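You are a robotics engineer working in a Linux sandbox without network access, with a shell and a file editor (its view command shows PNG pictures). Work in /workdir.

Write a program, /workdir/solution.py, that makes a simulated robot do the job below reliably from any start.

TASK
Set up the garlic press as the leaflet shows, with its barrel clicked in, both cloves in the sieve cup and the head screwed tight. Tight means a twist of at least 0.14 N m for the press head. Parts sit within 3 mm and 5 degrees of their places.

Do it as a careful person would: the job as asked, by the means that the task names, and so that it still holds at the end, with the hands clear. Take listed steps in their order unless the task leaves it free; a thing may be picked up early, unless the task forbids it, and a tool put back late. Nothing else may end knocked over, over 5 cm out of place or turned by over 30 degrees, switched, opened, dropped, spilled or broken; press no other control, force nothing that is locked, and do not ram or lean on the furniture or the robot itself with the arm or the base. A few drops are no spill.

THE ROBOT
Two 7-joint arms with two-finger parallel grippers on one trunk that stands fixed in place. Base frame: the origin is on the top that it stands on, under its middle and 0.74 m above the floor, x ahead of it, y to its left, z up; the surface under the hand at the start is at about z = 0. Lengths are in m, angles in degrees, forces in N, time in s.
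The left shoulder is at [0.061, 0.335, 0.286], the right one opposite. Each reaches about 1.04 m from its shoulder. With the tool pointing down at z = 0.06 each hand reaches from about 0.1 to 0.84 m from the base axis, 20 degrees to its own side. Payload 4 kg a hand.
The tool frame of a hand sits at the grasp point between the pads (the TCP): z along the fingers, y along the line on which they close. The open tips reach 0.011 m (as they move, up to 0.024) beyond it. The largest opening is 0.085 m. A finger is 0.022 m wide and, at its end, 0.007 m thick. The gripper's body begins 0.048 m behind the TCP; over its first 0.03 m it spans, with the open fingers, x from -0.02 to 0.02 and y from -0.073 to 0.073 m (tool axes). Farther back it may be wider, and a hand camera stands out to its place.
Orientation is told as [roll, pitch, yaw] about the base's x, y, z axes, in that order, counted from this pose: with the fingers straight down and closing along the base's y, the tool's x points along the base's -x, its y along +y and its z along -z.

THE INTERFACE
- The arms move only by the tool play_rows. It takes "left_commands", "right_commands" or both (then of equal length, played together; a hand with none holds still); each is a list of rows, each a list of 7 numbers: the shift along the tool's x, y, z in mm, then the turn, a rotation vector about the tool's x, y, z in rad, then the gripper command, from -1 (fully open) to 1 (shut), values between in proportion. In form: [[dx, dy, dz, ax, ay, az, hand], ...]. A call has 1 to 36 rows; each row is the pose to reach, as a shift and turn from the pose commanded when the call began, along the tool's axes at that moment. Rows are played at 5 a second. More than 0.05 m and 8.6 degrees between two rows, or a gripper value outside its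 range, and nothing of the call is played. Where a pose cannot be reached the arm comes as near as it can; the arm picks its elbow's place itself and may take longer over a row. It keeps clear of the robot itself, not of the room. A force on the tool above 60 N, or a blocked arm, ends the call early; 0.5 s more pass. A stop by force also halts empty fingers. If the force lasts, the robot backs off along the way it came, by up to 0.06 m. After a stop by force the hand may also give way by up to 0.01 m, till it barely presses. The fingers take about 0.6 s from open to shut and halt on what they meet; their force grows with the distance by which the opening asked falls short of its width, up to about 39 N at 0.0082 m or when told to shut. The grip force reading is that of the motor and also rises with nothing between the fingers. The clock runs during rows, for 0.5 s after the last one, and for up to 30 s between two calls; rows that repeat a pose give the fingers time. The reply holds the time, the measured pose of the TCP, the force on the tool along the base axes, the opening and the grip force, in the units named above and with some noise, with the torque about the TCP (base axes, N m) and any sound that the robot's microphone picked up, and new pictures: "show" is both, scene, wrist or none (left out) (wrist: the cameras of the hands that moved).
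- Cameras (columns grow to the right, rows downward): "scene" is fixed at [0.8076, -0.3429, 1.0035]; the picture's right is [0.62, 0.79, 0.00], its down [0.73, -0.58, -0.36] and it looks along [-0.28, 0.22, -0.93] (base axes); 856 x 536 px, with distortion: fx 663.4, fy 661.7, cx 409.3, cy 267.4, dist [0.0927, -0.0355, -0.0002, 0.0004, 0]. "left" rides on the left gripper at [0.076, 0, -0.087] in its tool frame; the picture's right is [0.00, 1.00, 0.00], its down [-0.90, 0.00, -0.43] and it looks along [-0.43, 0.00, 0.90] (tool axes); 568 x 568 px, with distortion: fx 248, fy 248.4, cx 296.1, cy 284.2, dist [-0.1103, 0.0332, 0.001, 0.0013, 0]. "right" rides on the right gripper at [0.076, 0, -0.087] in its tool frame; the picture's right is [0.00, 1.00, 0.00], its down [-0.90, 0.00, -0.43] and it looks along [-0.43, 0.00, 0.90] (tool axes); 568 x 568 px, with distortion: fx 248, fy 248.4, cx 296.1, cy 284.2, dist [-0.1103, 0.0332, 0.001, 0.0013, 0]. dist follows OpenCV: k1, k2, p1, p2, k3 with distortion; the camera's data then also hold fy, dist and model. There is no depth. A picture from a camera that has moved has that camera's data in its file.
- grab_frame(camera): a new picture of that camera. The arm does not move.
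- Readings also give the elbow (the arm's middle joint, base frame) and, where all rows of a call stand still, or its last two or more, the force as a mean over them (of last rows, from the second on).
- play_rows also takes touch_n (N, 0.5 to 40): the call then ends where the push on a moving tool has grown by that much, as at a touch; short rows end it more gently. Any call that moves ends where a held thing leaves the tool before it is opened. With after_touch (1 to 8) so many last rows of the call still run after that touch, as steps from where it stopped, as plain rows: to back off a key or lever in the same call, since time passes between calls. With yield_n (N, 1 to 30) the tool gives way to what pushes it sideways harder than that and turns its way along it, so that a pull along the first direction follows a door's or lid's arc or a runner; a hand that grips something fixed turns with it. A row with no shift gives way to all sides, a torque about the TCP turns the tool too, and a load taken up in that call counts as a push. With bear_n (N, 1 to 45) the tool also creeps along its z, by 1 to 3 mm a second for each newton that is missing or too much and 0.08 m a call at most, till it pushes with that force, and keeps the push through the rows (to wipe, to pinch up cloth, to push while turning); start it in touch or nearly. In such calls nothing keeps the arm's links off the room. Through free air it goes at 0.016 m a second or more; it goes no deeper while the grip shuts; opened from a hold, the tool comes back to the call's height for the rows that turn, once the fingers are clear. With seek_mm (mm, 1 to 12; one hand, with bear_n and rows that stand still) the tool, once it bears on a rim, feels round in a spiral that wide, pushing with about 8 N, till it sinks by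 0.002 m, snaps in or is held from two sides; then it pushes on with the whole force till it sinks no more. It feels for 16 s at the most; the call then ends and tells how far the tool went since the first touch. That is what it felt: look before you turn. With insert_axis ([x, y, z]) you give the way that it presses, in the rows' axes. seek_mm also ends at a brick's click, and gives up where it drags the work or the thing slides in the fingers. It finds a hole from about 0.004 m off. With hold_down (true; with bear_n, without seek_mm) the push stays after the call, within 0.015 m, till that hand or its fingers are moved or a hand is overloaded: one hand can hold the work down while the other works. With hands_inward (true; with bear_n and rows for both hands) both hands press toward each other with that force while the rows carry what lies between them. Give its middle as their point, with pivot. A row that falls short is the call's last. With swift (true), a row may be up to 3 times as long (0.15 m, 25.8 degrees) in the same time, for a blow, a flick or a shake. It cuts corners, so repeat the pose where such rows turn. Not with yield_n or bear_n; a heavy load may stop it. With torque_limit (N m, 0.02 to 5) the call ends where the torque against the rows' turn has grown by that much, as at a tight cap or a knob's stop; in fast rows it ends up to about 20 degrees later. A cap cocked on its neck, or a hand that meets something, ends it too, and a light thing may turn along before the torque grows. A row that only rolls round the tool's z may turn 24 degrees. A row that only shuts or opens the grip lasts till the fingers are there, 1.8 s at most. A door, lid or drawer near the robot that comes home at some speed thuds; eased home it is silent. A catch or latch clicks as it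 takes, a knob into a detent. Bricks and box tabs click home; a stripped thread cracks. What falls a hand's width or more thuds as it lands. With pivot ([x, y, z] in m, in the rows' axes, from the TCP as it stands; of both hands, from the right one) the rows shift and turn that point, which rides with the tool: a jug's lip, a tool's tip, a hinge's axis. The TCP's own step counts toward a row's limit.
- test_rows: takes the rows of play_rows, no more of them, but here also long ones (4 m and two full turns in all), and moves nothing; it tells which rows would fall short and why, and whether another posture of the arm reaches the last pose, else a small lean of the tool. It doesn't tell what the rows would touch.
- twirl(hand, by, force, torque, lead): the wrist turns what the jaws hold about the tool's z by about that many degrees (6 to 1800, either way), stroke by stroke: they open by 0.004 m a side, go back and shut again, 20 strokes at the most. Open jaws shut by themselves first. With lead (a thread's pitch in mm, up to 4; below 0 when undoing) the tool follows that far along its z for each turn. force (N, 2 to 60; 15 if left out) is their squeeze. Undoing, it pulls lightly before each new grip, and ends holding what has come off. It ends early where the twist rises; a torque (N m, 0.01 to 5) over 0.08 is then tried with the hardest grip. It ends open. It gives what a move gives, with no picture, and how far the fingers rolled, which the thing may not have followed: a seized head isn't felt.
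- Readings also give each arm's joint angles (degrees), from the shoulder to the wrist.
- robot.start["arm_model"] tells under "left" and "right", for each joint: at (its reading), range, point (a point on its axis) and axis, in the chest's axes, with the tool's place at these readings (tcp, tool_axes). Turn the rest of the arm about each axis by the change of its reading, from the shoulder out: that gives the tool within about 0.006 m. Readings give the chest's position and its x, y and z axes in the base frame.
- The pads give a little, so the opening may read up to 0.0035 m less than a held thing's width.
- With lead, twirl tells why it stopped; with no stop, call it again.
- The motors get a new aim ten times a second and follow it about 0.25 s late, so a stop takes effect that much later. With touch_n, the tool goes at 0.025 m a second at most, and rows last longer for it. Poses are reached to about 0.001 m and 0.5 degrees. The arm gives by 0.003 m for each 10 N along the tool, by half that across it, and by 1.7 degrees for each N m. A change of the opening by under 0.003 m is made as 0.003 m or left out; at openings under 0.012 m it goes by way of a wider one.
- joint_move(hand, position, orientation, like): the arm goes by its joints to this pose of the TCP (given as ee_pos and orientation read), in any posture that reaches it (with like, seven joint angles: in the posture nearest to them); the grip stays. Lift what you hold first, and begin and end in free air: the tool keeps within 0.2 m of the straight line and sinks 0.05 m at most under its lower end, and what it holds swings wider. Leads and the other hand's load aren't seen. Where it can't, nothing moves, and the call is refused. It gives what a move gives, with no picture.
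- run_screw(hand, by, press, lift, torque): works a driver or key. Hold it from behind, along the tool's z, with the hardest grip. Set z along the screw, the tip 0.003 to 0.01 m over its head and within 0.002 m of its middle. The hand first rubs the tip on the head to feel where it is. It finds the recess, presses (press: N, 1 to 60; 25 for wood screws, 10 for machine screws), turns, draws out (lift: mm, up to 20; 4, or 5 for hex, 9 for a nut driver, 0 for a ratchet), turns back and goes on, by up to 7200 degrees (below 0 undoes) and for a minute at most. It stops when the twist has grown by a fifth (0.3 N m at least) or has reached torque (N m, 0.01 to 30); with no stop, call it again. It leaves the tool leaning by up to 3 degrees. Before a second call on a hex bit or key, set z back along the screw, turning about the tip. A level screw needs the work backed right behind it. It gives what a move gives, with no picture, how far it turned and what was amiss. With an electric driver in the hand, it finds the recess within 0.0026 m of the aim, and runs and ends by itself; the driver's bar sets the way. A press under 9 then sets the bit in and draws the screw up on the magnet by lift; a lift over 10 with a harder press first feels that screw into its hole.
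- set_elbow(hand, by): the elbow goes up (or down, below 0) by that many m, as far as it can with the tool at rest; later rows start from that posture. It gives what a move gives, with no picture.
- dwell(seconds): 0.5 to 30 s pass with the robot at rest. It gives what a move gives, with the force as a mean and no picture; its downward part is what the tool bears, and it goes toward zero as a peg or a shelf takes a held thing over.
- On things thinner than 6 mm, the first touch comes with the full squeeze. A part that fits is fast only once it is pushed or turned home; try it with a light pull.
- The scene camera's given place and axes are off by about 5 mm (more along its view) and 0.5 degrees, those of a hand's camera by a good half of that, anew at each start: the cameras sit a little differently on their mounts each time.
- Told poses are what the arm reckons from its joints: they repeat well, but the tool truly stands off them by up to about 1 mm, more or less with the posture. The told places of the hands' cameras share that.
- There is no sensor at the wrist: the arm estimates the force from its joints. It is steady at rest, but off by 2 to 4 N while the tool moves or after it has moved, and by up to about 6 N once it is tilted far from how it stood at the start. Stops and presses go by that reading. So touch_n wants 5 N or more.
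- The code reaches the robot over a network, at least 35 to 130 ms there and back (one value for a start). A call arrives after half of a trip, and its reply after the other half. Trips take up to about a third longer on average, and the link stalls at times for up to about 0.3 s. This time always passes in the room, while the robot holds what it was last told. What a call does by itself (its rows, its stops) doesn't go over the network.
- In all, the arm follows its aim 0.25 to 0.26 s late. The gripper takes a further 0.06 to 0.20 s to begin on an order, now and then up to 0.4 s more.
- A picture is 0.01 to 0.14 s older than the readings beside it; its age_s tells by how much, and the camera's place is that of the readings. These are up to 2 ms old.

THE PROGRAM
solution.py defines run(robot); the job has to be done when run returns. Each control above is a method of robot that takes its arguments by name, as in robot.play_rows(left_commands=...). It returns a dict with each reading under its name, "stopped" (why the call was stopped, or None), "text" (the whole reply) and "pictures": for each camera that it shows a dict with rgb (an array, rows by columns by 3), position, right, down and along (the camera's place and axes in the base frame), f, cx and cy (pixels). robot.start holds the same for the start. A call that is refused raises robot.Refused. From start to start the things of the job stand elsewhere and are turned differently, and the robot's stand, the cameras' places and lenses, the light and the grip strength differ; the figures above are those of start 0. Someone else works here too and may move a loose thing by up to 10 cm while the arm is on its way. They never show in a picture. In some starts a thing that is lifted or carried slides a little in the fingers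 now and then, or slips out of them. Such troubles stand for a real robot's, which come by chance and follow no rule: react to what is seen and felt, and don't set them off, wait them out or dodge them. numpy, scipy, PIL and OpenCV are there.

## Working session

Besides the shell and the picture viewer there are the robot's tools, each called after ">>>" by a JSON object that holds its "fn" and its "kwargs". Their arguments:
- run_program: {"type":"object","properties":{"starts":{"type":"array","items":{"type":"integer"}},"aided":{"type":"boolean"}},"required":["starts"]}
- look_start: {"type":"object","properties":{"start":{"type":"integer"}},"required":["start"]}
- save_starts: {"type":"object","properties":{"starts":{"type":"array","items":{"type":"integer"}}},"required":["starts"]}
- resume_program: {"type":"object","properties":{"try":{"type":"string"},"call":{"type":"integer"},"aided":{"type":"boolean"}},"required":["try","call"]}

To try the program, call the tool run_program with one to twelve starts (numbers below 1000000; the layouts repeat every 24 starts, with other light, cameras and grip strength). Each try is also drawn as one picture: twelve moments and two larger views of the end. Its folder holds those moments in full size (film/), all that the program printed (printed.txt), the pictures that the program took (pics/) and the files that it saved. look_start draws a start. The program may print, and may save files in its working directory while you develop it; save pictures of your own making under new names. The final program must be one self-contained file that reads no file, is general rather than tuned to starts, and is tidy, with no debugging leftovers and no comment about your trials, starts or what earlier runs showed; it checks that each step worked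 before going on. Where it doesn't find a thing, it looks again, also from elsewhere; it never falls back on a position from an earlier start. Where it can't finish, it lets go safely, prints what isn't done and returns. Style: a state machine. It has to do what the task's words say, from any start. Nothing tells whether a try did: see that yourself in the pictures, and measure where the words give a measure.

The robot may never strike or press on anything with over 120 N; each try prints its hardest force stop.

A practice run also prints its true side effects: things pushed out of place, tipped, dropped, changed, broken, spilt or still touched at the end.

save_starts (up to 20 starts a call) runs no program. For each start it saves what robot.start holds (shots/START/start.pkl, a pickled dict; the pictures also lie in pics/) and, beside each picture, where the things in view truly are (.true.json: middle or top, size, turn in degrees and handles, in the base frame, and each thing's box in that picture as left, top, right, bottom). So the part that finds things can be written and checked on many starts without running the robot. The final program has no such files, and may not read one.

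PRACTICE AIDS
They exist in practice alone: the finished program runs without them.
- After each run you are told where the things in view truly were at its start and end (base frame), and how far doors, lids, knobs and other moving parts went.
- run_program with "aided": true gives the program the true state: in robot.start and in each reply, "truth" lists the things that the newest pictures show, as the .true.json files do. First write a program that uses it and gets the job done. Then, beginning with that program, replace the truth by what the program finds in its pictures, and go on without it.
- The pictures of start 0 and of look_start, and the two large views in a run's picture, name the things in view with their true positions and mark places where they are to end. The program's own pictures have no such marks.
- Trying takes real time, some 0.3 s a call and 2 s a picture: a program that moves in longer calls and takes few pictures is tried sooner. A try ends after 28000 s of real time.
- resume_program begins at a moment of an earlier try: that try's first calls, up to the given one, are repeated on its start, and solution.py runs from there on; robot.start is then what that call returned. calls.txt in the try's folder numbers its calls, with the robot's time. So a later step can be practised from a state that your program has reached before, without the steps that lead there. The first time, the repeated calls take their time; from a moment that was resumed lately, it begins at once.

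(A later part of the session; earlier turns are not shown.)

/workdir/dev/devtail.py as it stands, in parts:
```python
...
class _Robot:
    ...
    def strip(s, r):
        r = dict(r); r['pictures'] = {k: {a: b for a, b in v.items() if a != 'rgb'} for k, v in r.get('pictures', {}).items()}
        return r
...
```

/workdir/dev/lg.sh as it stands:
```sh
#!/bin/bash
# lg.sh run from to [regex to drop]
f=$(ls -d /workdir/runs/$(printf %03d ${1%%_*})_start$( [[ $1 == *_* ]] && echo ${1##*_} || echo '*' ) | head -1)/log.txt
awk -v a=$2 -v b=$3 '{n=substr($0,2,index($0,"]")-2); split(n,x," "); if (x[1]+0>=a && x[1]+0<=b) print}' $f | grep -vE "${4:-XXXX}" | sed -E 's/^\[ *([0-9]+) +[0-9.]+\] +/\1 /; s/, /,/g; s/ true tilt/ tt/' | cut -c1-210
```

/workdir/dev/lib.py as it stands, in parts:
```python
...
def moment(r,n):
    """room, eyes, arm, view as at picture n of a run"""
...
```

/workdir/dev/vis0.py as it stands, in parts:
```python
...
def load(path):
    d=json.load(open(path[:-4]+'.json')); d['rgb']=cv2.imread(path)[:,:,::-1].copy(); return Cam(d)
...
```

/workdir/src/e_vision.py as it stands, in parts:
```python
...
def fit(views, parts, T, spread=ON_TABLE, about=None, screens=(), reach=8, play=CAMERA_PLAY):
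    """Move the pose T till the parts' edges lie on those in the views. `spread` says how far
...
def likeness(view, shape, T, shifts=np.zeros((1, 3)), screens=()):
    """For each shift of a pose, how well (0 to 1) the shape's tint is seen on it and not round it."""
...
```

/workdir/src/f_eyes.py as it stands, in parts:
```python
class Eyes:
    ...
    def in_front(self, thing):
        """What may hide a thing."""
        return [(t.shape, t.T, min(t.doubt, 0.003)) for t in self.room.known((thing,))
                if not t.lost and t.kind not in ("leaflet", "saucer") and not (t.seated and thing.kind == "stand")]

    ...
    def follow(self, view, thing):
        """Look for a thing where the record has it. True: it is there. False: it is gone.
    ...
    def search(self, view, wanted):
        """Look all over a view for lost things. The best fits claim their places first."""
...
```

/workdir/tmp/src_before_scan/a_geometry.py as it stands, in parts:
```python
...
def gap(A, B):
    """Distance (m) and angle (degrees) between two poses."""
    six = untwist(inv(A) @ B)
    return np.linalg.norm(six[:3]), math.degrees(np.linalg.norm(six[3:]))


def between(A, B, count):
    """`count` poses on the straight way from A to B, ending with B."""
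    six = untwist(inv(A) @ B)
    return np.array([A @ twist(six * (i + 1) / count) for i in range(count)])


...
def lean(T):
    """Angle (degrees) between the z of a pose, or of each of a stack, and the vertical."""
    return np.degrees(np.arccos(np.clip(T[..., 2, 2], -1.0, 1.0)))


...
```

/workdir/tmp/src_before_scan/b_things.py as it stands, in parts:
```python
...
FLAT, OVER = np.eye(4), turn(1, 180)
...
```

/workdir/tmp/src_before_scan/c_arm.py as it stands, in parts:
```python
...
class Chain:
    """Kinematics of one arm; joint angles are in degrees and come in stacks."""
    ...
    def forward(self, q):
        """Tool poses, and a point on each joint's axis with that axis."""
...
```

```bash
cd /workdir && cat src/g_plans.py
```

```text
# ----------------------------------------------------------------------------
# Grips, and plans to take a part to its seat
# ----------------------------------------------------------------------------

# For each part, the height of its origin over the table: where it first meets the press,
# where the fingers let it go, and where it ends.
Seat = namedtuple("Seat", "entry release home spins")
ANY_SPIN, BOTH_WAYS = np.arange(0, 360, 15), np.array([0, 180])
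SEATS = {"catch cup": Seat(0.021, 0.015, 0.015, ANY_SPIN), "yoke": Seat(0.093, 0.075, 0.075, BOTH_WAYS),
         "barrel": Seat(0.080, 0.058, 0.058, ANY_SPIN), "sieve cup": Seat(0.116, 0.088, 0.061, ANY_SPIN),
         "clove": Seat(0.123, 0.122, 0.070, ANY_SPIN), "head": Seat(0.116, 0.109, 0.105, BOTH_WAYS)}

# `at` is the tool's pose in the part's frame, good under each of the `spins` about the part's z.
Grip = namedtuple("Grip", "at width opening spins seats cost")


def make_grip(kind, tip, tilt, width, spins, seats, cost=0.0, spare=16, turned=FLAT):
    """A grip with the middle of the fingertips at `tip` (mm), leaning about the closing line."""
    at = backed(shift(*np.array(tip) / 1000) @ turned @ turn(1, tilt) @ TOOL_DOWN, finger_reach(width / 1000))
    opening = min(width + spare, 85)
    points = np.vstack([hand_points(round(width + 3)), *(hand_points(round(opening)) - z * UP for z in (0, 0.015))])
    clear = distances(SHAPES[kind], FLAT, apply(turn(2, spins) @ at, points)).min(1) > 0.0002
    cost += 0.5 * bool(tilt) + (tilt / 90) ** 2
    return Grip(at, width / 1000, opening / 1000, np.array(spins)[clear], seats, cost)


def round_grips(kind, width, level, tilts, seats_up_to=-1, cost=0.0):
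    """Grips across a round part; the pads reach down (from below: up) to the level."""
    for tilt in tilts:
        sine = math.sin(math.radians(tilt))
        tip = (-8 * sine, 0, level + 11 * abs(sine) * (1 if abs(tilt) <= 90 else -1))
        yield make_grip(kind, tip, tilt, width, ANY_SPIN, abs(tilt) <= seats_up_to, cost)


def end_grip(kind, length):
    """A grip from end to end, for a part that has rolled up against something."""
    return make_grip(kind, (0, -4, length / 2), 0, length, ANY_SPIN, False, 2.0, turned=turn(0, 90))


def clove_grip(depth, tilt, about, roll, cost):
    """A grip whose pads reach that far past a clove's thickest place; leaning, they take it near their lower edge."""
    turned = turn(2, about) @ turn(0, roll)
    tip = shift(-3) @ turned @ turn(1, tilt) @ (-np.clip(tilt / 5, -7, 7), 0, -depth, 1)
    return make_grip("clove", tip[:3], tilt, 14.5, BOTH_WAYS, True, cost, 9, turned)


@lru_cache(None)
def grips(kind):
    above, below = np.arange(-90, 91, 15), np.r_[105:181:15, -165:-104:15]
    if kind == "catch cup":
        found = [*round_grips(kind, 53, 13, above, 30), *round_grips(kind, 53, 28, below)]
    elif kind == "sieve cup":
        found = [*round_grips(kind, 40, 30, above, 45), *round_grips(kind, 40, 20, below), end_grip(kind, 44)]
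    elif kind == "barrel":
        found = [*round_grips(kind, 46.6, 27.5, above, 0), *round_grips(kind, 58, 35, below), end_grip(kind, 58)]
    elif kind == "head":
        found = [make_grip(kind, (0, 0, 4.8), 0, 54, BOTH_WAYS, True),
                 *round_grips(kind, 25.2, 16.5, (45, 60, 75, 90, -60, -75, -90)),
                 *round_grips(kind, 54, 17, below, cost=0.5), *round_grips(kind, 54, -3, (75, 90, -75, -90), cost=0.5)]
    elif kind == "yoke":
        found = []
        for tilt in range(-60, 61, 15):
            sine, cosine = math.sin(math.radians(tilt)), math.cos(math.radians(tilt))
            along, level = -11 * np.sign(tilt) * cosine, -3.5 + 11 * abs(sine)
            found.append(make_grip(kind, (along, 0, level), tilt, 72, BOTH_WAYS, abs(tilt) <= 30))
            for end in (1, -1):
                found.append(make_grip(kind, (54 * end + along, 0, level), tilt, 32, BOTH_WAYS, abs(tilt) <= 15, 1.5))
    else:
        found = [clove_grip(depth, tilt, about, roll, cost + (abs(about) + abs(roll)) / 20)
                 for depth, cost in ((5, 0.0), (4, 0.4), (3, 1.3)) for tilt in range(-60, 61, 15)
                 for about, roll in ((0, 0), (20, 0), (-20, 0), (0, 20), (0, -20), (0, 35), (0, -35))]
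    return [grip for grip in found if len(grip.spins)]


@lru_cache(None)
def hooks():
    """Ways to put the shut fingers into the yoke's hexagon."""
    angles = np.radians(np.arange(-45, 46, 15))
    return [make_grip("yoke", (-11 * np.sign(a) * math.cos(a), 0, -3 + 11 * abs(math.sin(a))), math.degrees(a), 0,
                      ANY_SPIN, False, spare=0) for a in angles]


def rough_grips(part):
    """Ways to shut the fingers round a part however it lies: good enough to draw it over the table."""
    skin, depth = apply(part.T, part.shape.skin(0.003)), min(0.006, part.shape.thickness / 3)
    for yaw, tilt, aside in lattice(ANY_SPIN, (0, -25, 25, -45, 45, -60, 60, -72, 72), (0, -0.007, 0.007)):
        tips = shift(*skin.mean(0)) @ turn(2, yaw) @ turn(1, tilt) @ TOOL_DOWN @ shift(aside, 0, depth)
        local = apply(inv(tips), skin)
        local = local[(np.abs(local[:, 0]) < 0.012) & (local[:, 2] < 0)]
        low, high = local[:, 1].min(), local[:, 1].max()
        askew = local[local[:, 1] > high - 0.0015].mean(0) - local[local[:, 1] < low + 0.0015].mean(0)
        tool = backed(tips @ shift(y=(low + high) / 2), finger_reach(high - low))
        opening = min(high - low + 0.014, WIDE)
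        points = np.vstack([tool_points(opening) - z * UP for z in (0, 0.015, 0.03)])
        if distances(part.shape, part.T, apply(tool, points)).min() > 0.002:
            cost = 150 * (math.hypot(*askew[::2]) + abs(aside))
            yield Grip(inv(part.T) @ tool, high - low, opening, np.zeros(1), False, cost)


def jaw_points(grip):
    """Points on the gripper both open and closed on the part."""
    closed = tool_points(grip.width)
    return np.vstack([tool_points(grip.opening), closed[closed[:, 2] > 0.005]])


def over_table(shape, grip, side):
    """Whether the hand keeps off the table when the part rests on it with its axis at that lean."""
    tool = shape.resting(turn(1, side), (0, 0)) @ grip.at
    return lean(tool) > 95 and apply(tool, jaw_points(grip))[:, 2].min() > 0.0005


def upright_leans(kind):
    """The leans at which a part may be let go and then stands upright."""
    return (0, -15, 15, -30, 30) if kind == "head" else (0,)


def seating_grips(kind):
    return [grip for grip in grips(kind) if grip.seats]


@lru_cache(None)
def standing_grips(kind):
    """The grips with which a part can be stood on the table."""
    return [grip for grip in grips(kind) if any(over_table(SHAPES[kind], grip, side) for side in upright_leans(kind))]


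def settled(shape, T):
    """How a part ends up that is let go on the table at a pose: from a small lean it tips upright."""
    R = pose(T[:3, :3])
    if lean(R) < 45:
        R = twist(np.r_[0, 0, 0, math.radians(lean(R)) * unit(np.cross(R[:3, 2], UP))]) @ R
    return shape.resting(R, apply(T, shape.middle[None])[0])


# `hold` is the part's pose in the tool frame; `target` is where the part is to be put. `hover` is the
# arm's posture before it goes down; a place that the part is drawn to has none.
Pick = namedtuple("Pick", "cost arm grip hold hover")
Place = namedtuple("Place", "cost target hover seats")


class Planner:
    """Chooses an arm and a grip, and where to put a part down if it needs another grip."""

    APPROACH = 0.09
    LIFT = 0.035
    HANDY = np.array([0.4, 0.0, 0.0])       # where both hands work with ease

    def __init__(self, room):
        self.room = room
        self.failed = []        # tool poses at which something went wrong

    def shunned(self, tools):
        """What it costs to set out again for poses like those at which something went wrong."""
        return sum(2 * np.exp(-np.sum(((tools - T) * [1.5, 1.5, 1.5, 15]) ** 2, (-2, -1))) for T in self.failed)

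    def picks(self, arm, part, allowed):
        """For each grip the best way for an arm to take the part with it, the best first."""
        room, tools, costs, used, served = self.room, [], [], [], set()
        for grip in allowed:
            poses = part.T @ turn(2, grip.spins) @ grip.at
            poses = poses[(lean(poses) > 95) & (np.abs(poses[:, 2, 1]) < 0.72)]
            gaps = room.tool_gaps(poses, jaw_points(grip), (part,)) if len(poses) else np.zeros(0)
            for T, clearance in zip(poses[gaps > 0.0005], gaps[gaps > 0.0005]):
                tools.append(T)
                used.append(grip)
                costs.append(grip.cost + ((180 - lean(T)) / 60) ** 2 + 6 * T[2, 1] ** 2 + max(0, 1 - clearance / 0.008)
                             + self.shunned(backed(T, self.APPROACH)))
        for cost, number, q in room.postures(arm, np.array(tools), arm.q, np.array(costs), (part,)) if tools else ():
            T, grip = tools[number], used[number]
            if id(grip) in served:
                continue
            way = arm.chain.follow(q, backed(T, self.APPROACH))
            if (room.is_clear(arm, way, tool_points(grip.opening), part)
                    and room.is_clear(arm, arm.chain.follow(q, raised(T, self.LIFT)), tool_points(grip.width), part)):
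                served.add(id(grip))
                yield Pick(cost, arm, grip, inv(T) @ part.T, way[-1])

    def places(self, part, pick, targets, costs, rise, seats):
        """Those of the targets that the arm can lower the held part to from `rise` above, the best first."""
        room, arm, grip, tools = self.room, pick.arm, pick.grip, targets @ inv(pick.hold)
        gaps = room.tool_gaps(tools, jaw_points(grip), (part,))
        good = np.flatnonzero(gaps > 0.0003)
        if not len(good):
            return
        costs = costs + np.maximum(0, 1 - gaps / 0.008) + 0.5 * (tools[:, 2, 0] < -0.3)
        costs += self.shunned(raised(tools, rise))
        for cost, number, q in room.postures(arm, tools[good], pick.hover, costs[good], (part,), True):
            T = tools[good[number]]
            way = arm.chain.follow(q, raised(T, rise))
            if (room.is_clear(arm, way, tool_points(grip.width), part)
                    and room.is_clear(arm, arm.chain.follow(q, backed(T, 0.06)), tool_points(grip.opening), part)
                    and (not seats or part.kind not in ("barrel", "head") or self.can_spin(arm, part, q))):
                yield Place(cost, targets[good[number]], way[-1], seats)

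    def can_spin(self, arm, part, q):
        """Whether the wrist is free to turn as far as this part needs."""
        T, points, wound = arm.chain.forward(q[None])[0][0], tool_points(WIDE), arm.chain.wound(q)
        turns = (150 - wound, -110 - wound) if part.kind == "head" else (math.copysign(70, -wound),)
        return all(self.room.is_clear(arm, arm.chain.follow(q, *(T @ turn(2, np.linspace(0, by, 5)))),
                                      points[points[:, 2] < 0], part) for by in turns)

    def at_seat(self, part, pick):
        seat = SEATS[part.kind]
        targets = self.room.things["stand"].T @ shift(z=seat.release) @ turn(2, seat.spins)
        rise = max(seat.entry, 0.09) + 0.025 - seat.release
        return next(self.places(part, pick, targets, np.zeros(len(targets)), rise, True), None)

    def on_table(self, part, pick, attitudes, then=None):
        """A free spot to put the part down at in one of the attitudes, given with their costs,
        and where it can be taken again with one of the grips `then`."""
        spots = self.room.free_spots(part)
        for R, extra in attitudes if spots else ():
            poses = np.array([part.shape.resting(turn(2, yaw) @ R, spot) for spot, _ in spots for yaw in ANY_SPIN])
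            costs = np.repeat([cost + extra for _, cost in spots], len(ANY_SPIN))
            for place in islice(self.places(part, pick, poses, costs, self.LIFT, False), 0, 40, 4):
                if then is None or self.can_take(part, settled(part.shape, place.target), then):
                    return place
        return None

    def can_take(self, part, T, allowed, to_seat=False):
        """Whether an arm could take the part with one of these grips if it were at T."""
        now, part.T = part.T, T
        possible = any(not to_seat or self.at_seat(part, pick)
                       for arm in self.room.arms for pick in islice(self.picks(arm, part, allowed), 2))
        part.T = now
        return possible

    def leaning(self, part, pick, sides):
        """The attitudes, with their costs, in which the held part leans that far about the closing line."""
        closing = turn(2, 90 - heading(inv(pick.hold)[:3, 1]))
        grip = pick.grip._replace(at=closing @ inv(pick.hold))
        return [(turn(1, side) @ closing, abs(side) / 10) for side in sides if over_table(part.shape, grip, side)]

    def upright(self, part, pick):
        return self.on_table(part, pick, self.leaning(part, pick, upright_leans(part.kind)), seating_grips(part.kind))

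    def lying(self, part, pick):
        side = lean(RESTS[part.kind][1][0])
        on_its_side = 45 < lean(part.T) < 135
        attitudes = [(pose(part.T[:3, :3]), 0.0)] if on_its_side else self.leaning(part, pick, (side, -side))
        return self.on_table(part, pick, attitudes, standing_grips(part.kind))

    def draws(self, part):
        """Shifts over the table after which a part can be taken properly, the shortest first.
        The yoke trails behind the hook, and may swing round till a corner of its hexagon leads."""
        room, hooked = self.room, part.kind == "yoke"
        inward, rim = self.HANDY - part.middle(), part.shape.skin(0.009)
        then = (seating_grips if hooked else standing_grips if lean(part.T) < 45 else grips)(part.kind)
        for distance in (0.1, 0.13, 0.16, 0.2, 0.25, 0.3):
            for course in heading(inward) + np.array([0, -10, 10, -20, 20, -35, 35, -50, 50, -70, 70, -90, 90]):
                way, swings = turn(2, course)[:3, 0], [0] + [wrap(course - heading(part.T[:3, 0]), 60)] * hooked
                ends = shift(*(distance - 0.018) * way) @ part.T @ turn(2, swings)
                gaps = np.min([room.sliding_gaps(apply(between(part.T, T, 12), rim), part) for T in ends], 0)
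                at_first = room.sliding_gaps(apply(part.T, rim), part)
                if (np.linalg.norm(inward - distance * way) < max(np.linalg.norm(inward) + 0.02, 0.25)
                        and gaps.min() > min(at_first - 0.002, 0.015)
                        and all(self.can_take(part, T, then, hooked) for T in ends)):
                    yield distance * way

    def dragged(self, draws, part, pick):
        """The first of the draws that the arm can make with this hold on the part."""
        arm, tool = pick.arm, part.T @ inv(pick.hold)
        for step in draws:
            end = shift(*step) @ tool
            way = arm.chain.follow(pick.hover, tool, end, backed(end, 0.06))
            if self.room.is_clear(arm, way, jaw_points(pick.grip), part):
                return Place(10 * np.linalg.norm(step), shift(*step) @ part.T, None, False)
        return None

    def outlook(self, arm, point, distance, slant=0, axis=UP, unlike=()):
        """A posture in which the arm's camera sees a point from about that far and at about that
        slant to an axis, with the hand turned unlike in the given poses; and its cost."""
        room, points = self.room, tool_points(arm.opening)
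        turns = np.array([turn(2, yaw) @ turn(1, pitch) @ TOOL_DOWN
                          for yaw in ANY_SPIN for pitch in (-10, 5, -25, 20, -40, 35, 50, 65)])
        sight = turn(1, -12)[:3, 2]
        tools = np.vstack([shift(*point) @ turns @ shift(*(-far * sight - arm.mount[:3, 3]))
                           for far in (distance, distance + 0.06)])
        eyes = (tools @ arm.mount)[:, :3, 3]
        slants = np.degrees(np.arccos(np.minimum(np.abs(unit(eyes - point) @ axis), 1)))
        costs = ((slants - slant) / 25) ** 2 + np.repeat([0, 1], len(turns)) + self.shunned(tools)
        for T in unlike:
            costs += 6 * np.maximum(0, tools[:, :3, 1] @ T[:3, 1])
        screens = [(shape, T, 0.03) for shape, T, _ in room.screens()[:-2]]
        good = np.flatnonzero(room.tool_gaps(tools, points) > 0.025)
        for cost, number, q in room.postures(arm, tools[good], arm.q, costs[good]):
            eye = eyes[good[number]]
            if not hidden(point + 0.07 * unit(eye - point)[None], eye, screens)[0]:
                return cost, q
        return np.inf, None

    def ways(self, part, aside):
        """What can be done with a part, the best first: how its place is found, and the grips for it."""
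        if not aside:
            yield self.at_seat, seating_grips(part.kind)
        if not aside and part.kind == "yoke" and part.T[2, 3] < 0.007:
            yield partial(self.dragged, list(islice(self.draws(part), 5))), hooks()
        yield self.upright, standing_grips(part.kind)
        if lean(part.T) > 45:
            yield self.lying, grips(part.kind)
        if not aside and part.kind != "yoke":
            yield partial(self.dragged, list(islice(self.draws(part), 12))), list(rough_grips(part))

    def plan(self, part, extra, aside=False):
        """The pick and the place: at the seat if that can be done, else upright on a handy spot, else lying
        there, else drawn to where it can be taken. A seated part is only taken hold of, and one that is to go
        `aside` only put on the table. `extra` is each arm's added cost."""
        if part.seated:
            picks = [pick for arm in self.room.arms for pick in self.picks(arm, part, seating_grips(part.kind))]
            return min(picks, key=lambda pick: pick.cost + extra[pick.arm], default=None), None
        for place_for, allowed in self.ways(part, aside):
            best = (np.inf, None, None)
            for arm in sorted(self.room.arms, key=extra.get):
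                for pick in islice(self.picks(arm, part, allowed), 8):
                    if pick.cost + extra[arm] + 0.5 > best[0]:
                        break
                    place = place_for(part, pick)
                    if place and pick.cost + place.cost + extra[arm] < best[0]:
                        best = pick.cost + place.cost + extra[arm], pick, place
            if best[1]:
                return best[1:]
        return None, None

    def hindrance(self, part, extra):
        """The neighbour to put aside for a part that has no plan: one without which it would have one,
        else the nearest."""
        def frees(other):
            now, other.T = other.T, None
            possible = self.plan(part, extra)[0] is not None
            other.T = now
            return possible

        near = {t: np.linalg.norm(t.middle() - part.middle()) for t in self.room.loose()
                if t.kind in SEATS and t.kind != "clove" and t is not part and not t.lost}
        movable = [t for t in sorted(near, key=near.get) if near[t] < 0.3 and self.plan(t, extra, aside=True)[0]]
        return next(filter(frees, movable), movable[0] if movable and near[movable[0]] < 0.2 else None)
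```

```bash
cd /workdir && dev/lg.sh 61_7 128 160 'follow|search|pic ' | cut -c1-260 | head -70; cat > tmp/q.py <<'E'
import pickle,numpy as np
C=pickle.load(open('/workdir/runs/061_start7/calls.pkl','rb'))
n=0;last=None
for c in C[1:]:
    if isinstance(c[2],str):
        print(n,'REF',np.round(c[1]['like']),'from',np.round(last['right_joint angles']),np.round(c[1]['position'],2),c[2][:200] if n<141 else '')
    else:
        n+=1; last=c[2]
E
python tmp/q.py
```

```text
128 joint r 0  [257.4,-60.6,236.3] [1.0,52.0,-63.1] F [0.6,0.5,-0.3] Mz 0.16 w 0.0852 0.0 q7 -33.8 
129 joint r 0  [256.3,-60.2,102.8] [0.9,52.1,-63.2] F [-0.6,-0.6,1.6] Mz 0.23 w 0.0852 0.0 q7 -5.5 
130 play_ r 3  [256.2,-60.3,102.9] [0.9,52.0,-63.2] F [-0.7,-0.7,1.7] Mz 0.19 w 0.0693 0.0 q7 -5.6 
131 play_ r 2  [257.0,-60.3,103.3] [0.9,52.0,-63.2] F [-1.1,-0.5,0.5] Mz 0.1 w 0.0693 0.0 q7 -5.8 
133 play_ r 4  [239.0,-23.7,72.9] [0.6,52.5,-62.9] F [-1.0,-2.0,1.7] Mz 0.0 w 0.0693 0.0 q7 1.5 
134 STATE GRASP catch cup
135 play_ r 2  [235.5,-15.2,65.5] [1.0,52.0,-62.7] F [-0.4,-1.0,1.3] Mz 0.17 w 0.0693 0.1 q7 3.3 
136 play_ r 3 {'touch_n': 9} [225.1,4.6,47.6] [1.2,52.0,-62.1] F [1.2,-0.7,0.8] Mz 0.26 w 0.0693 0.1 q7 7.6 
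137 play_ r 3  [224.7,4.5,47.7] [1.1,52.0,-62.1] F [1.0,-0.7,1.1] Mz 0.23 w 0.0528 47.1 q7 7.6 
138 play_ r 4  [224.9,4.5,82.8] [1.1,52.0,-62.1] F [-0.3,-0.3,0.4] Mz 0.18 w 0.0528 47.4 q7 -0.4 
138 STATE CARRY catch cup
139 joint r 0  [225.3,4.7,143.8] [1.2,51.8,-62.2] F [0.2,-0.5,-1.3] Mz 0.09 w 0.0528 46.7 q7 -16.1 
140 joint r 0  [226.2,4.4,253.4] [0.9,52.1,-62.3] F [1.3,0.1,0.0] Mz 0.52 w 0.0528 47.0 q7 -42.9 
140 REFUSED joint_move it found no way there; nothing moved
140 TROUBLE carry Trouble('a move of the right arm was refused: it found no way there; nothing moved')
140 STATE RECOVER catch cup
141 play_ r 3  [226.0,4.2,283.3] [0.8,52.1,-62.4] F [0.1,-0.6,-0.5] Mz 0.1 w 0.0528 46.3 q7 -49.2 
141 STATE CARRY catch cup
141 REFUSED joint_move it found no way there; nothing moved
141 TROUBLE carry Trouble('a move of the right arm was refused: it found no way there; nothing moved')
141 STATE RECOVER catch cup
142 play_ r 3  [224.8,4.6,312.9] [0.8,52.1,-62.4] F [1.4,-0.3,0.1] Mz 0.29 w 0.0528 46.6 q7 -55.0 
142 STATE CARRY catch cup
143 joint r 0  [325.5,10.2,356.4] [24.9,40.9,-45.8] F [-1.5,-1.0,-1.3] Mz 0.13 w 0.0528 46.6 q7 -52.5 
143 REFUSED joint_move it found no way there; nothing moved
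143 TROUBLE carry Trouble('a move of the right arm was refused: it found no way there; nothing moved')
143 STATE RECOVER catch cup
144 play_ r 3  [324.4,9.7,386.8] [24.9,40.9,-45.8] F [-1.1,-0.4,0.0] Mz 0.06 w 0.0528 46.4 q7 -57.4 
144 STATE CARRY catch cup
144 REFUSED joint_move it found no way there; nothing moved
144 TROUBLE carry Trouble('a move of the right arm was refused: it found no way there; nothing moved')
144 STATE RECOVER catch cup
145 play_ r 3  [324.7,9.3,416.5] [24.8,41.0,-45.8] F [-0.3,-0.5,-0.2] Mz 0.22 w 0.0528 46.6 q7 -61.8 
145 STATE CARRY catch cup
146 joint r 0  [326.1,9.0,356.3] [24.8,41.0,-45.9] F [-0.2,0.1,0.6] Mz 0.28 w 0.0528 47.0 q7 -52.4 
146 REFUSED joint_move it found no way there; nothing moved
146 TROUBLE carry Trouble('a move of the right arm was refused: it found no way there; nothing moved')
146 STATE RECOVER catch cup
147 play_ r 3  [325.6,8.3,386.5] [24.9,41.0,-45.8] F [-0.5,0.1,-0.8] Mz 0.14 w 0.0528 46.7 q7 -57.2 
147 STATE CARRY catch cup
148 joint r 0  [518.8,115.3,484.1] [70.1,25.2,-41.3] F [0.0,0.9,-0.3] Mz 0.18 w 0.0528 46.3 q7 -8.4 
148 REFUSED joint_move it found no way there; nothing moved
148 TROUBLE carry Trouble('a move of the right arm was refused: it found no way there; nothing moved')
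148 STATE RECOVER catch cup
149 play_ r 3  [519.4,114.5,514.5] [70.1,25.2,-41.3] F [-0.3,1.0,0.1] Mz 0.18 w 0.0528 47.1 q7 -26.9 
149 STATE CARRY catch cup
149 REFUSED joint_move it found no way there; nothing moved
149 TROUBLE carry Trouble('a move of the right arm was refused: it found no way there; nothing moved')
149 STATE RECOVER catch cup
150 play_ r 3  [518.8,115.4,544.6] [70.1,25.2,-41.3] F [0.2,0.4,0.1] Mz 0.26 w 0.0528 46.5 q7 -41.8 
150 STATE CARRY catch cup
150 REFUSED joint_move it found no way there; nothing moved
150 TROUBLE carry Trouble('a move of the right arm was refused: it found no way there; nothing moved')
150 STATE RECOVER catch cup
151 play_ r 3  [519.0,115.5,574.6] [70.1,25.2,-41.3] F [-1.2,-1.7,-0.3] Mz 0.4 w 0.0528 46.9 q7 -53.6 
151 STATE CARRY catch cup
151 REFUSED joint_move it found no way there; nothing moved
151 TROUBLE carry Trouble('a move of the right arm was refused: it found no way there; nothing moved')
151 STATE RECOVER catch cup
152 play_ r 3  [518.7,114.9,604.1] [70.1,25.2,-41.3] F [0.4,-0.6,-1.4] Mz 0.37 w 0.0528 47.0 q7 -63.0 
152 STATE CARRY catch cup
152 REFUSED joint_move it found no way there; nothing moved
152 TROUBLE carry Trouble('a move of the right arm was refused: it found no way there; nothing moved')
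152 STATE RECOVER catch cup
153 play_ r 3  [519.7,115.1,634.0] [70.1,25.2,-41.4] F [0.0,-1.9,0.0] Mz 0.36 w 0.0528 46.6 q7 -70.7 
153 STATE CARRY catch cup
153 REFUSED joint_move it found no way there; nothing moved
153 TROUBLE carry Trouble('a move of the right arm was refused: it found no way there; nothing moved')
153 STATE RECOVER catch cup
154 play_ r 3  [519.6,114.8,663.9] [70.1,25.2,-41.4] F [-0.5,-1.3,-1.0] Mz 0.3 w 0.0528 47.2 q7 -77.0 
140 REF [ 19.  17. -18. 102.  67.   8. -24.] from [ 20.  15.  -3. 128. 118. -62. -43.] [0.61 0.02 0.38] it found no way there; nothing moved
141 REF [ -0.  10. -33. 111.  69.  -8.  -6.] from [ 20.  11.  -3. 125. 121. -66. -49.] [0.55 0.02 0.41] 
143 REF [ 10.  11. -12. 108.  83. -13.  33.] from [ 20.   5.  -2. 110. 128. -64. -52.] [ 0.62 -0.04  0.41] 
144 REF [ 20.  24. -23. 101.  70. -19. -96.] from [ 20.   4.  -2. 106. 130. -68. -57.] [0.52 0.18 0.38] 
146 REF [  5.  14. -15. 108.  75.  -8. -36.] from [ 19.   5.  -2. 110. 128. -64. -52.] [ 0.64 -0.08  0.39] 
148 REF [ -7.  20. -62.  98.  40.  35.  40.] from [  8.  12. -30. 102.  84. -17.  -8.] [0.5  0.05 0.36] 
149 REF [ 24.   3. -35. 140.  67.  54.  26.] from [  9.  10. -29.  98. 101. -18. -27.] [ 0.37 -0.24  0.25] 
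150 REF [ 57.  46. -17.  93.  79.  35.  29.] from [ 12.   8. -25.  94. 114. -21. -42.] [0.43 0.23 0.11] 
151 REF [ 22. -15. -59. 108.  90.  30. -49.] from [ 15.   8. -22.  89. 124. -24. -54.] [0.22 0.16 0.63] 
152 REF [ 34.  24. -20.  78.  94.  17. -17.] from [ 17.   7. -19.  84. 132. -27. -63.] [0.62 0.2  0.56] 
153 REF [ 26.  17. -24. 109. 100.   8. -76.] from [ 19.   7. -17.  78. 139. -32. -71.] [0.5  0.11 0.34] 
```

```bash
cd /workdir && cat > tmp/q.py <<'E'
import pickle,numpy as np,glob
rows=[]
for d in sorted(glob.glob('/workdir/runs/0[2-6]*_start*/calls.pkl')):
    try: C=pickle.load(open(d,'rb'))
    except Exception as e: continue
    last=None;n=0
    for c in C:
        if c is None: n+=1;continue
        if c[0]=='joint_move' and last and 'like' in c[1]:
            s=c[1]['hand']; q0=np.array(last[s+'_joint angles']); q1=np.array(c[1]['like'])
            rows.append((d.split('/')[-2],n,isinstance(c[2],str),last[s+'_gripper_force']>20,q0,q1,np.array(last[s+'_ee_pos']),np.array(c[1]['position']),last[s+'_orientation'],c[1]['orientation'], c[2][:40] if isinstance(c[2],str) else ''))
        if not isinstance(c[2],str):
            n+=1
            if 'left_joint angles' in c[2]: last=c[2]
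print(len(rows))
for load in (False,True):
  for cross in (False,True):
    R=[r for r in rows if r[3]==load and (r[4][5]*r[5][5]<0)==cross]
    print('load',load,'cross',cross,len(R),'refused',sum(r[2] for r in R))
for r in rows:
    if r[2] and '061_start7' not in r[0]: print(r[0],r[1],r[3],np.round(r[4]),np.round(r[5]),np.round(r[6],2),np.round(r[7],2),r[10])
E
python tmp/q.py
```

```text
5747
load False cross False 4414 refused 1
load False cross True 63 refused 0
load True cross False 1223 refused 4
load True cross True 47 refused 10
034_start5 264 True [ 34.  33. -43.  30. -36.  24. -12.] [ 47.  25. -46.  31. -65. -22.  11.] [ 0.44 -0.3   0.91] [ 0.41 -0.21  1.05] it found no way there; nothing moved
037_start21 281 False [ 32.  24.   1. 114. -24.  26.  49.] [  0. -15.   0.  65.   0. 110.  49.] [ 0.44 -0.04  0.15] [ 0.3  -0.33  0.6 ] it found no way there; nothing moved
046_start113 225 True [  4.  36. -18. 107.  38.  31.  35.] [-10.  38. -10. 122.  71. -25. -11.] [ 0.55 -0.23  0.09] [ 0.57 -0.21  0.09] it found no way there; nothing moved
056_start139 209 True [10. 57. -5. 66. 29. 26. 19.] [ -3.  37.  -9. 105.  81. -30. -29.] [ 0.84 -0.21  0.09] [ 0.67 -0.12  0.2 ] it found no way there; nothing moved
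```

```bash
cd /workdir && cat >> tmp/q.py <<'E'
import sys; sys.path.insert(0,'/workdir/dev')
import lib
from lib import *
S=lib.S if hasattr(lib,'S') else None
print([k for k in dir(lib) if not k.startswith('_')][:80])
E
sed -n 1,40p dev/lib.py | cut -c1-200
```

```text
# offline access to the sources
import glob,json,pickle,sys,time
for _f in sorted(glob.glob('/workdir/src/*.py')):
    exec(compile(open(_f).read(),_f,'exec'),globals())
np.set_printoptions(precision=4,suppress=True,linewidth=200)
def start(n): return pickle.load(open(f'/workdir/shots/{n}/start.pkl','rb'))
def loadpic(path):
    d=json.load(open(path[:-4]+'.json')); d['rgb']=cv2.imread(path)[:,:,::-1].copy(); return d
NAMES={'press stand':'stand','steel catch cup':'catch cup','press yoke':'yoke','steel sieve cup':'sieve cup','brass barrel':'barrel','press head':'head','leaflet':'leaflet','white saucer':'saucer','pl
def truth(n):
    out={}
    for cam in ('left','right','scene'):
        k=0
        for t in json.load(open(f'/workdir/shots/{n}/pics/000_{cam}.true.json'))['things']:
            name=NAMES.get(t['name'])
            if name=='leaflet' and abs(t['centre'][2]-0.133)>0.01: continue
            if name=='clove':
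                if any(np.allclose(t['centre'],o['centre']) for o in out.values()): continue
                name='second clove' if 'first clove' in out else 'first clove'
            if name: out[name]=t
    return out
def true_pose(name,t):
    c=np.array(t['centre']); R=turn(2,t['yaw'])
    if name=='head': R=R@turn(1,90)
    if 'clove' in name: R=R@turn(2,90)
    sh=SHAPES['clove' if 'clove' in name else name]
    return shift(*c)@R@shift(*-sh.middle)
class FakeRobot:
    class Refused(Exception): pass
    def __init__(s,st): s.start=st
def montage(ims,cols,out):
    h=max(i.shape[0] for i in ims); w=max(i.shape[1] for i in ims); rows=(len(ims)+cols-1)//cols
    M=np.zeros((rows*h,cols*w,3),np.uint8)
    for k,i in enumerate(ims): M[k//cols*h:k//cols*h+i.shape[0],k%cols*w:k%cols*w+i.shape[1]]=i
    cv2.imwrite(out,M[:,:,::-1])
def classmap(v):
    col={'green':(0,255,0),'brass':(255,128,0),'pale':(0,128,255),'garlic':(255,255,0)}
    im=sum(v.tints[k][...,None]*np.array(c) for k,c in col.items())+v.table[...,None]*70
    fr=cv2.resize(v.free.astype(np.uint8),tuple(v.size),interpolation=0)
    im=np.clip(im,0,255)*(0.35+0.65*fr[...,None])
```

```bash
cd /workdir && cat > tmp/q2.py <<'E'
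from lib import *
rows=[]
for d in sorted(glob.glob('/workdir/runs/0[3-6]*_start*/calls.pkl')):
    try: C=pickle.load(open(d,'rb'))
    except Exception as e: continue
    last=None;n=0
    ch={s:Chain(C[0][2],s) for s in ('left','right')}
    for c in C:
        if c is None: n+=1;continue
        if c[0]=='joint_move' and last and 'like' in c[1]:
            s=c[1]['hand']; q0=np.array(last[s+'_joint angles']); q1=np.array(c[1]['like'])
            if last[s+'_gripper_force']>20:
                T=ch[s].forward(np.linspace(q0,q1,21))[0]
                G=between(T[0],T[-1],20)
                dev=max(gap(a,b)[1] for a,b in zip(T[1:],G))
                up=T[:,2,:3]  # vertical in tool frame
                tilt=np.degrees(np.arccos(np.clip(up@up[0],-1,1)))
                tilt1=np.degrees(np.arccos(np.clip(up@up[-1],-1,1)))
                dur=c[2]['t']-last['t'] if not isinstance(c[2],str) else 0
                rows.append((isinstance(c[2],str),dev,tilt.max()-tilt[-1],tilt.max(),lean(T).min(),np.abs(q1-q0).max(),q0[5],q1[5],dur))
        if not isinstance(c[2],str):
            n+=1
            if 'left_joint angles' in c[2]: last=c[2]
R=np.array(rows,float); np.set_printoptions(precision=0)
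print('ref dev overtilt tilt minlean dq q6a q6b dur')
print(R[R[:,0]>0]); ok=R[R[:,0]==0]
print(np.percentile(ok,[1,50,90,99,100],axis=0))
print(ok[ok[:,6]*ok[:,7]<0][:22])
E
dev/py tmp/q2.py
```

```text
ref dev overtilt tilt minlean dq q6a q6b dur
[[  1.   6.   0.  31.  52.  46.  24. -22.   0.]
 [  1.   8.   0.  42. 139.  56.  31. -25.   0.]
 [  1.  12.   0.  33. 126.  56.  26. -30.   0.]
 [  1.  11.   0.  34. 121.  70. -62.   8.   0.]
 [  1.  11.   0.  45. 116.  58. -66.  -8.   0.]
 [  1.  15.   0.  66. 116.  86. -64. -13.   0.]
 [  1.   8.   0.  61. 110.  60. -68. -19.   0.]
 [  1.   9.   3.  18. 116.  56. -64.  -8.   0.]
 [  1.  10.   0.  31. 108.  51. -17.  35.   0.]
 [  1.  12.   0.  81. 108.  72. -18.  54.   0.]
 [  1.  12.   0.  63. 108.  71. -21.  35.   0.]
 [  1.   6.   0.  17.  92.  53. -24.  30.   0.]
 [  1.   8.   2.  12.  97.  46. -27.  17.   0.]
 [  1.   7.   0.  40. 107.  40. -32.   8.   0.]]
[[  0.   0.   0.   0. 105.   1. -44. -64.   1.]
 [  0.   0.   0.   0. 179.  24.  54.  56.   2.]
 [  0.   3.   0.  36. 180.  56.  76.  82.   4.]
 [  0.   9.   3.  64. 180. 103.  90.  98.   7.]
 [  0.  18.   6. 100. 180. 136. 110. 110.   9.]]
[[  0.   6.   0.  31. 145.  56.  42. -13.   4.]
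 [  0.   2.   0.  40. 147.  42.  38.  -2.   3.]
 [  0.   3.   0.  45. 133.  47.  16. -30.   4.]
 [  0.   2.   0.   6. 135.  43.  13. -30.   3.]
 [  0.   6.   0.  39. 137.  78.  77.  -1.   6.]
 [  0.   5.   0.  15.  71.  47.  34.  -3.   3.]
 [  0.   1.   0.   0. 150.  61.  35.  -2.   4.]
 [  0.   0.   0.  15. 135.  31.  12. -19.   2.]
 [  0.   4.   0.  57. 136.  50.  36. -15.   5.]
 [  0.   2.   0.  46. 130.  51.  10. -32.   4.]
 [  0.   2.   0.  41. 140.  46.  42.  -4.   3.]
 [  0.   0.   0.  20. 135.  23.  12. -11.   2.]
 [  0.   0.   0.  20. 143.  32. -19.  13.   3.]
 [  0.   2.   0.  46. 130.  49.  13. -31.   4.]
 [  0.   1.   0.  36. 135.  52.  28. -24.   4.]
 [  0.   0.   0.  15. 120.  54.  26. -28.   4.]
 [  0.   4.   0.  32. 135.  42. -23.  19.   4.]
 [  0.   2.   0.  64. 120.  51.  13. -38.   5.]
 [  0.   6.   0.  22. 120.  64.   7. -57.   4.]
 [  0.   2.   0.  46. 130.  53.  10. -32.   4.]
 [  0.   5.   0.  30. 127.  46.  30. -16.   3.]
 [  0.   8.   0.  42. 120.  61.   4. -56.   4.]]
```

```bash
cd /workdir && cat dev/t_chk.py; sed -n 40,90p dev/lib.py | cut -c1-220; grep -n "def likeness" -A32 src/e_vision.py; cat dev/stress2.py
```

```text
# statistics of the sieve and garlic checks over the logged runs
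from lib import *
import re
out=[]
for d in sorted(glob.glob('/workdir/runs/0*/log.txt')):
    d=d[:-8]; r=d.split('/')[-1]
    if int(r[:3])<34 or int(r[:3]) in (49,54,57,60,62): continue
    state=None; row=dict(run=r[:3]+'_'+r[9:],sieve=[],first=[],second=[]); seen=set()
    for l in open(d+'/log.txt'):
        m=re.search(r'STATE (\w+) (.*)',l)
        if m: state=m[1],m[2].strip()
        if state and state[0]=='CHECK' and ('measure sieve' in l or re.search(r'garlic \d',l)):
            n=int(l[1:].split()[0])
            if n in seen: continue
            seen.add(n)
            try: room,eyes,arm,v=moment(d,n)
            except Exception as e: continue
            eyes.follow(v,room.things['stand']); cup=room.things['sieve cup']
            if 'measure' in l:
                f=fit([v],[(cup.shape,FLAT)],cup.T,screens=eyes.in_front(cup),reach=5)[0]
                pts=apply(cup.T,np.insert(np.vstack([ring(0.018,24)]*3),2,np.repeat([0.02,0.03,0.04],24),1)); pts=pts[v.shows(pts,eyes.in_front(cup))]
                row['sieve'].append((round(f.match,2),round(float(likeness(v,cup.shape,f.T,screens=eyes.in_front(cup))[0]),2),round(float(sample(v.tints['brass'],v.project(pts)).mean()),2)))
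            else: row[state[1].split()[0]].append((n,round(float(eyes.garlic(v)),3)))
    out.append(row)
pickle.dump(out,open('/workdir/tmp/chk.pkl','wb'))
S=np.array([s for r in out for s in r['sieve']]); print('sieve odd',[(r['run'],s) for r in out for s in r['sieve'] if s[0]<0.62 or s[1]<0.3 or s[2]>0.3])
print('sieve pct',np.percentile(S,[10,25,50,90],axis=0).round(2).tolist())
G=[(r['run'],r['first'][-1][1],r['second'][-1][1]) for r in out if r['first'] and r['second']]
print('single',np.sort([g[1] for g in G]).round(2)); print('double',np.sort([g[2] for g in G]).round(2)); print('gain',[(g[0],g[1],g[2]) for g in sorted(G,key=lambda g:g[2]-g[1])[:8]])
    im=np.clip(im,0,255)*(0.35+0.65*fr[...,None])
    return im.astype(np.uint8)
def wrist_view(path,opening=85,extra=()):
    p=loadpic(path); side='left' if 'left' in path else 'right'
    st=start(0); a=Arm(FakeRobot(st),side,None)
    T=camera_pose(p); tool=T@inv(a.mount)
    v=View(p,T,[(hand_shape(opening),tool,0.002)]+list(extra)); v.tool=tool
    return v
def overlay(im,v,shape,T,col=(255,0,0),k=1):
    P,D,_,_=outline(v,[(shape,FLAT)],T)
    for u in v.project(apply(T,P)): cv2.circle(im,tuple(np.round((u*k+(k-1)/2)*16).astype(int)),8 if k==1 else 14,col,-1,cv2.LINE_AA,4)
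def robot_screens(st,cam):
    rb=FakeRobot(st); arms=[Arm(rb,s,None) for s in('left','right')]
    screens=[(MAST,np.eye(4),0.01)]
    for a in arms:
        b=a.chain.balls(*a.chain.forward(a.q[None])[:2])[0]; b=np.vstack([b[0]*[1,1,0.2],b]); B=np.r_[0.055,BALLS]
        if a.side==cam: screens+=[(Balls(b[:LINKS],B[:LINKS]),np.eye(4),0.005),(hand_shape(85),a.T,0.002)]
        else: screens.append((Balls(b,B),np.eye(4),0.005))
    return screens
def true_room(n,doubt=0.001):
    st=start(n); rb=FakeRobot(st); arms=[Arm(rb,s,None) for s in('left','right')]; room=Room(arms)
    tr={}
    for m in (n%24,n%24+24):
        if m<40: tr.update(truth(m))
    for k,t in tr.items():
        T=true_pose(k,t)
        if 'clove' in k: T[2,3]=0.0112
        else: T[2,3]-=apply(T,room.things[k].shape.points)[:,2].min()
        room.put(room.things[k],T,0.01 if k=='leaflet' else doubt)
    return room
def set_q(arm,q): arm.q=np.array(q,float); arm.T=arm.chain.forward(arm.q[None])[0][0]

def rundir(r): return r if '/' in str(r) else glob.glob(f'/workdir/runs/{int(str(r).split("_")[0]):03d}_start{str(r).split("_")[1] if "_" in str(r) else "*"}')[0]
def looks(r): return pickle.load(open(rundir(r)+'/looks.pkl','rb'))
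def picfile(r,n):
    d=rundir(r); return [f for f in sorted(glob.glob(d+'/pics/*.png'),key=lambda f:int(f.split('/')[-1].split('_')[0])) if '/000_' not in f][looks(r)[n]['order']-len(looks(r))]
def moment(r,n):
    """room, eyes, arm, view as at picture n of a run"""
    d=rundir(r); L=looks(r)[n]; st=pickle.load(open(d+'/calls.pkl','rb'))[0][2]
    rb=FakeRobot(st); arms=[Arm(rb,s,None) for s in('left','right')]; room=Room(arms)
    for k,t in L['things'].items(): room.things[k].__dict__.update(t)
    for a,x in zip(arms,L['arms']): a.__dict__.update(x); a.load=x['load'] and room.things[x['load']]
    arm={'left':arms[0],'right':arms[1]}.get(L['side'])
    v=View(loadpic(picfile(r,n)),L['T'],room.screens(arm)); v.error=L['error']; v.truth=L['truth']
    return room,Eyes(rb,room),arm,v
def showfit(v,parts,T,screens=(),size=400,margin=1.25):
    """zoomed crop; green = supported edge points, red = unsupported"""
    P,D,_,_=outline(v,parts,T,screens); u,nrm=v.across(apply(T,P),D@T[:3,:3].T)
    miss,clear=v.nearest_edges(u,nrm,1.5); sup=clear*ramp(np.abs(miss),1.6,0.8)
    c=(u.min(0)+u.max(0))/2; half=np.ptp(u,axis=0).max()/2*margin; k=size/2/half
    M=np.array([[k,0,size/2-k*c[0]],[0,k,size/2-k*c[1]]]); im=cv2.warpAffine(v.rgb.astype(np.uint8),M,(size,size),flags=cv2.INTER_CUBIC); raw=im.copy()
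227:def likeness(view, shape, T, shifts=np.zeros((1, 3)), screens=()):
228-    """For each shift of a pose, how well (0 to 1) the shape's tint is seen on it and not round it."""
229-    tint, eye = view.tints[shape.tint], apply(inv(T), view.T[None, :3, 3])[0]
230-    points, normals = painted(shape)
231-    shown = ~shape.hides(points, eye, -0.0002)
232-    if shape.tint == "steel":     # an outer face that mirrors the table has the table's colour
233-        rays = unit(points - eye)
234-        mirrored = rays - 2 * np.sum(rays * normals, 1, keepdims=True) * normals
235-        shown &= (mirrored @ T[2, :3] > 0.1) | (np.sum(points[:, :2] * normals[:, :2], 1) < -0.005)
236-    corners, ways = apply(T, shape.points), ring(1.0, 24)
237-    outermost = corners[np.argmax(view.project(corners) @ ways.T, 0)]
238-    around = view.project(outermost + shifts[:, None]) + ways * (2 + 0.1 * shape.radius * view.scale(T[:3, 3]))
239-    spill = np.mean(sample(tint, around) * view.open_at(around), 1)
240-    points = apply(T, points[shown])
241-    points = points[view.shows(points, screens)]
242-    if not len(points):
243-        return 0 * spill
244-    covered = np.sum(sample(tint, view.project(points + shifts[:, None])), 1)
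245-    return covered / max(len(points), 0.3 * shown.sum()) * (1 - spill)
246-
247-
248-def rough_match(view, shape, T, shifts, step, screens=()):
249-    """For each shift of a pose, how well a view's edges and tints bear it out to within about a step."""
250-    points, directions = shape.edges(apply(inv(T), view.T[None, :3, 3])[0], 2 * step)
251-    points = apply(T, points)
252-    normals = view.across(points, directions @ T[:3, :3].T)[1]
253-    grain = view.grain(round(1.5 * step * view.scale(apply(T, shape.middle[None])[0])))
254-    along = np.sum(sample(grain, view.project(points + shifts[:, None])) * doubled(normals), 2)
255-    sure = np.linalg.norm(directions, axis=1)
256-    shown = sure * view.shows(points, screens)
257-    return along @ shown / max(shown.sum(), 0.6 * sure.sum()) * (0.1 + likeness(view, shape, T, shifts))
258-
259-

# ---- drop test (development only): let go of parts over the stand, once each
import random as _random
_DROP = {}
_old_fitstate = Job.fit
def _fit(self):
    part, arm = self.part, self.arm
    if not _DROP:
        g = _DROP['g'] = _random.Random(repr(self.robot.start['right_joint angles']) + repr(self.robot.start['pictures']['scene']['position']))
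        _DROP.update({n: g.random() < (0.35 if 'clove' in n else 0.75) for n in ORDER})
    g = _DROP['g']
    if _DROP[part.name] and not _RESUME:
        _DROP[part.name] = False
        way = turn(2, g.uniform(0, 360))[:3, 0]; r = g.choice([0.004, 0.008, 0.012, 0.018, 0.025, 0.035, 0.05])
        speed = g.choice([0, 0, 0.006, 0.015])
        arm.move(shift(*(r + 2 * speed) * way) @ arm.T)
        _log('DROPTEST', part.name, r, speed, _p(part.T)); print('drop', part.name, _S['n'], r, speed)
        arm.load, asked = None, arm.asked
        arm.asked = min(WIDE, arm.opening + 0.012)
        arm.play([shift(*-speed * k * way) @ arm.T for k in (1, 2, 3, 4)])
        arm.jaws(asked); arm.load = part; part.T = arm.T @ arm.hold
        raise Dropped(f"the {part.name} slipped out of the fingers")
    return _old_fitstate(self)
Job.fit = _fit
```

```bash
cd /workdir && cat > dev/t_chk2.py <<'E'
# likeness of each seated part in CHECK
from lib import *
import re
out={}
for d in sorted(glob.glob('/workdir/runs/0*/log.txt')):
    d=d[:-8]; r=d.split('/')[-1]
    if int(r[:3])<42 or int(r[:3]) in (49,54,57,60,62): continue
    state=None
    for l in open(d+'/log.txt'):
        m=re.search(r'STATE (\w+) (.*)',l)
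        if m: state=m[1],m[2].strip()
        if state and state[0]=='CHECK' and 'measure ' in l:
            n=int(l[1:].split()[0])
            try: room,eyes,arm,v=moment(d,n)
            except Exception as e: continue
            eyes.follow(v,room.things['stand']); p=room.things[state[1]]
            f=fit([v],[(p.shape,FLAT)],p.T,screens=eyes.in_front(p),reach=5)[0]
            out.setdefault(state[1],[]).append((r[:3]+'_'+r[9:],n,round(f.match,2),round(float(likeness(v,p.shape,f.T,screens=eyes.in_front(p))[0]),2)))
for k,R in out.items():
    ok=[x for x in R if x[2]>0.45]
    print(k,len(R),'match pct',np.percentile([x[2] for x in ok],[0,10,50]),'like',np.percentile([x[3] for x in ok],[10,50]),'lowest',sorted(ok,key=lambda x:x[3])[:4])
E
time dev/py dev/t_chk2.py
```

```text
catch cup 54 match pct [0.62  0.737 0.82 ] like [0.907 0.965] lowest [('055_132', 38, np.float64(0.77), 0.86), ('061_7', 39, np.float64(0.88), 0.88), ('043_107', 40, np.float64(0.9), 0.89), ('048_122', 42, np.float64(0.86), 0.89)]
yoke 55 match pct [0.48 0.54 0.63] like [0.465 0.515] lowest [('046_112', 64, np.float64(0.54), 0.41), ('056_137', 80, np.float64(0.63), 0.42), ('056_136', 64, np.float64(0.59), 0.43), ('042_103', 64, np.float64(0.67), 0.46)]
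barrel 64 match pct [0.63  0.691 0.765] like [0.851 0.9  ] lowest [('046_115', 127, np.float64(0.84), 0.79), ('043_106', 118, np.float64(0.75), 0.8), ('042_100', 125, np.float64(0.71), 0.82), ('043_106', 103, np.float64(0.69), 0.84)]
sieve cup 49 match pct [0.48 0.66 0.82] like [0.78  0.905] lowest [('061_16', 157, np.float64(0.48), 0.07), ('052_127', 118, np.float64(0.89), 0.72), ('042_103', 116, np.float64(0.88), 0.73), ('046_112', 172, np.float64(0.84), 0.78)]
head 46 match pct [0.66  0.752 0.82 ] like [0.68 0.71] lowest [('052_130', 275, np.float64(0.83), 0.67), ('061_7', 540, np.float64(0.79), 0.67), ('061_7', 591, np.float64(0.85), 0.67), ('047_119', 286, np.float64(0.85), 0.68)]
real	2m47.982s
user	3m9.361s
sys	0m3.222s
```

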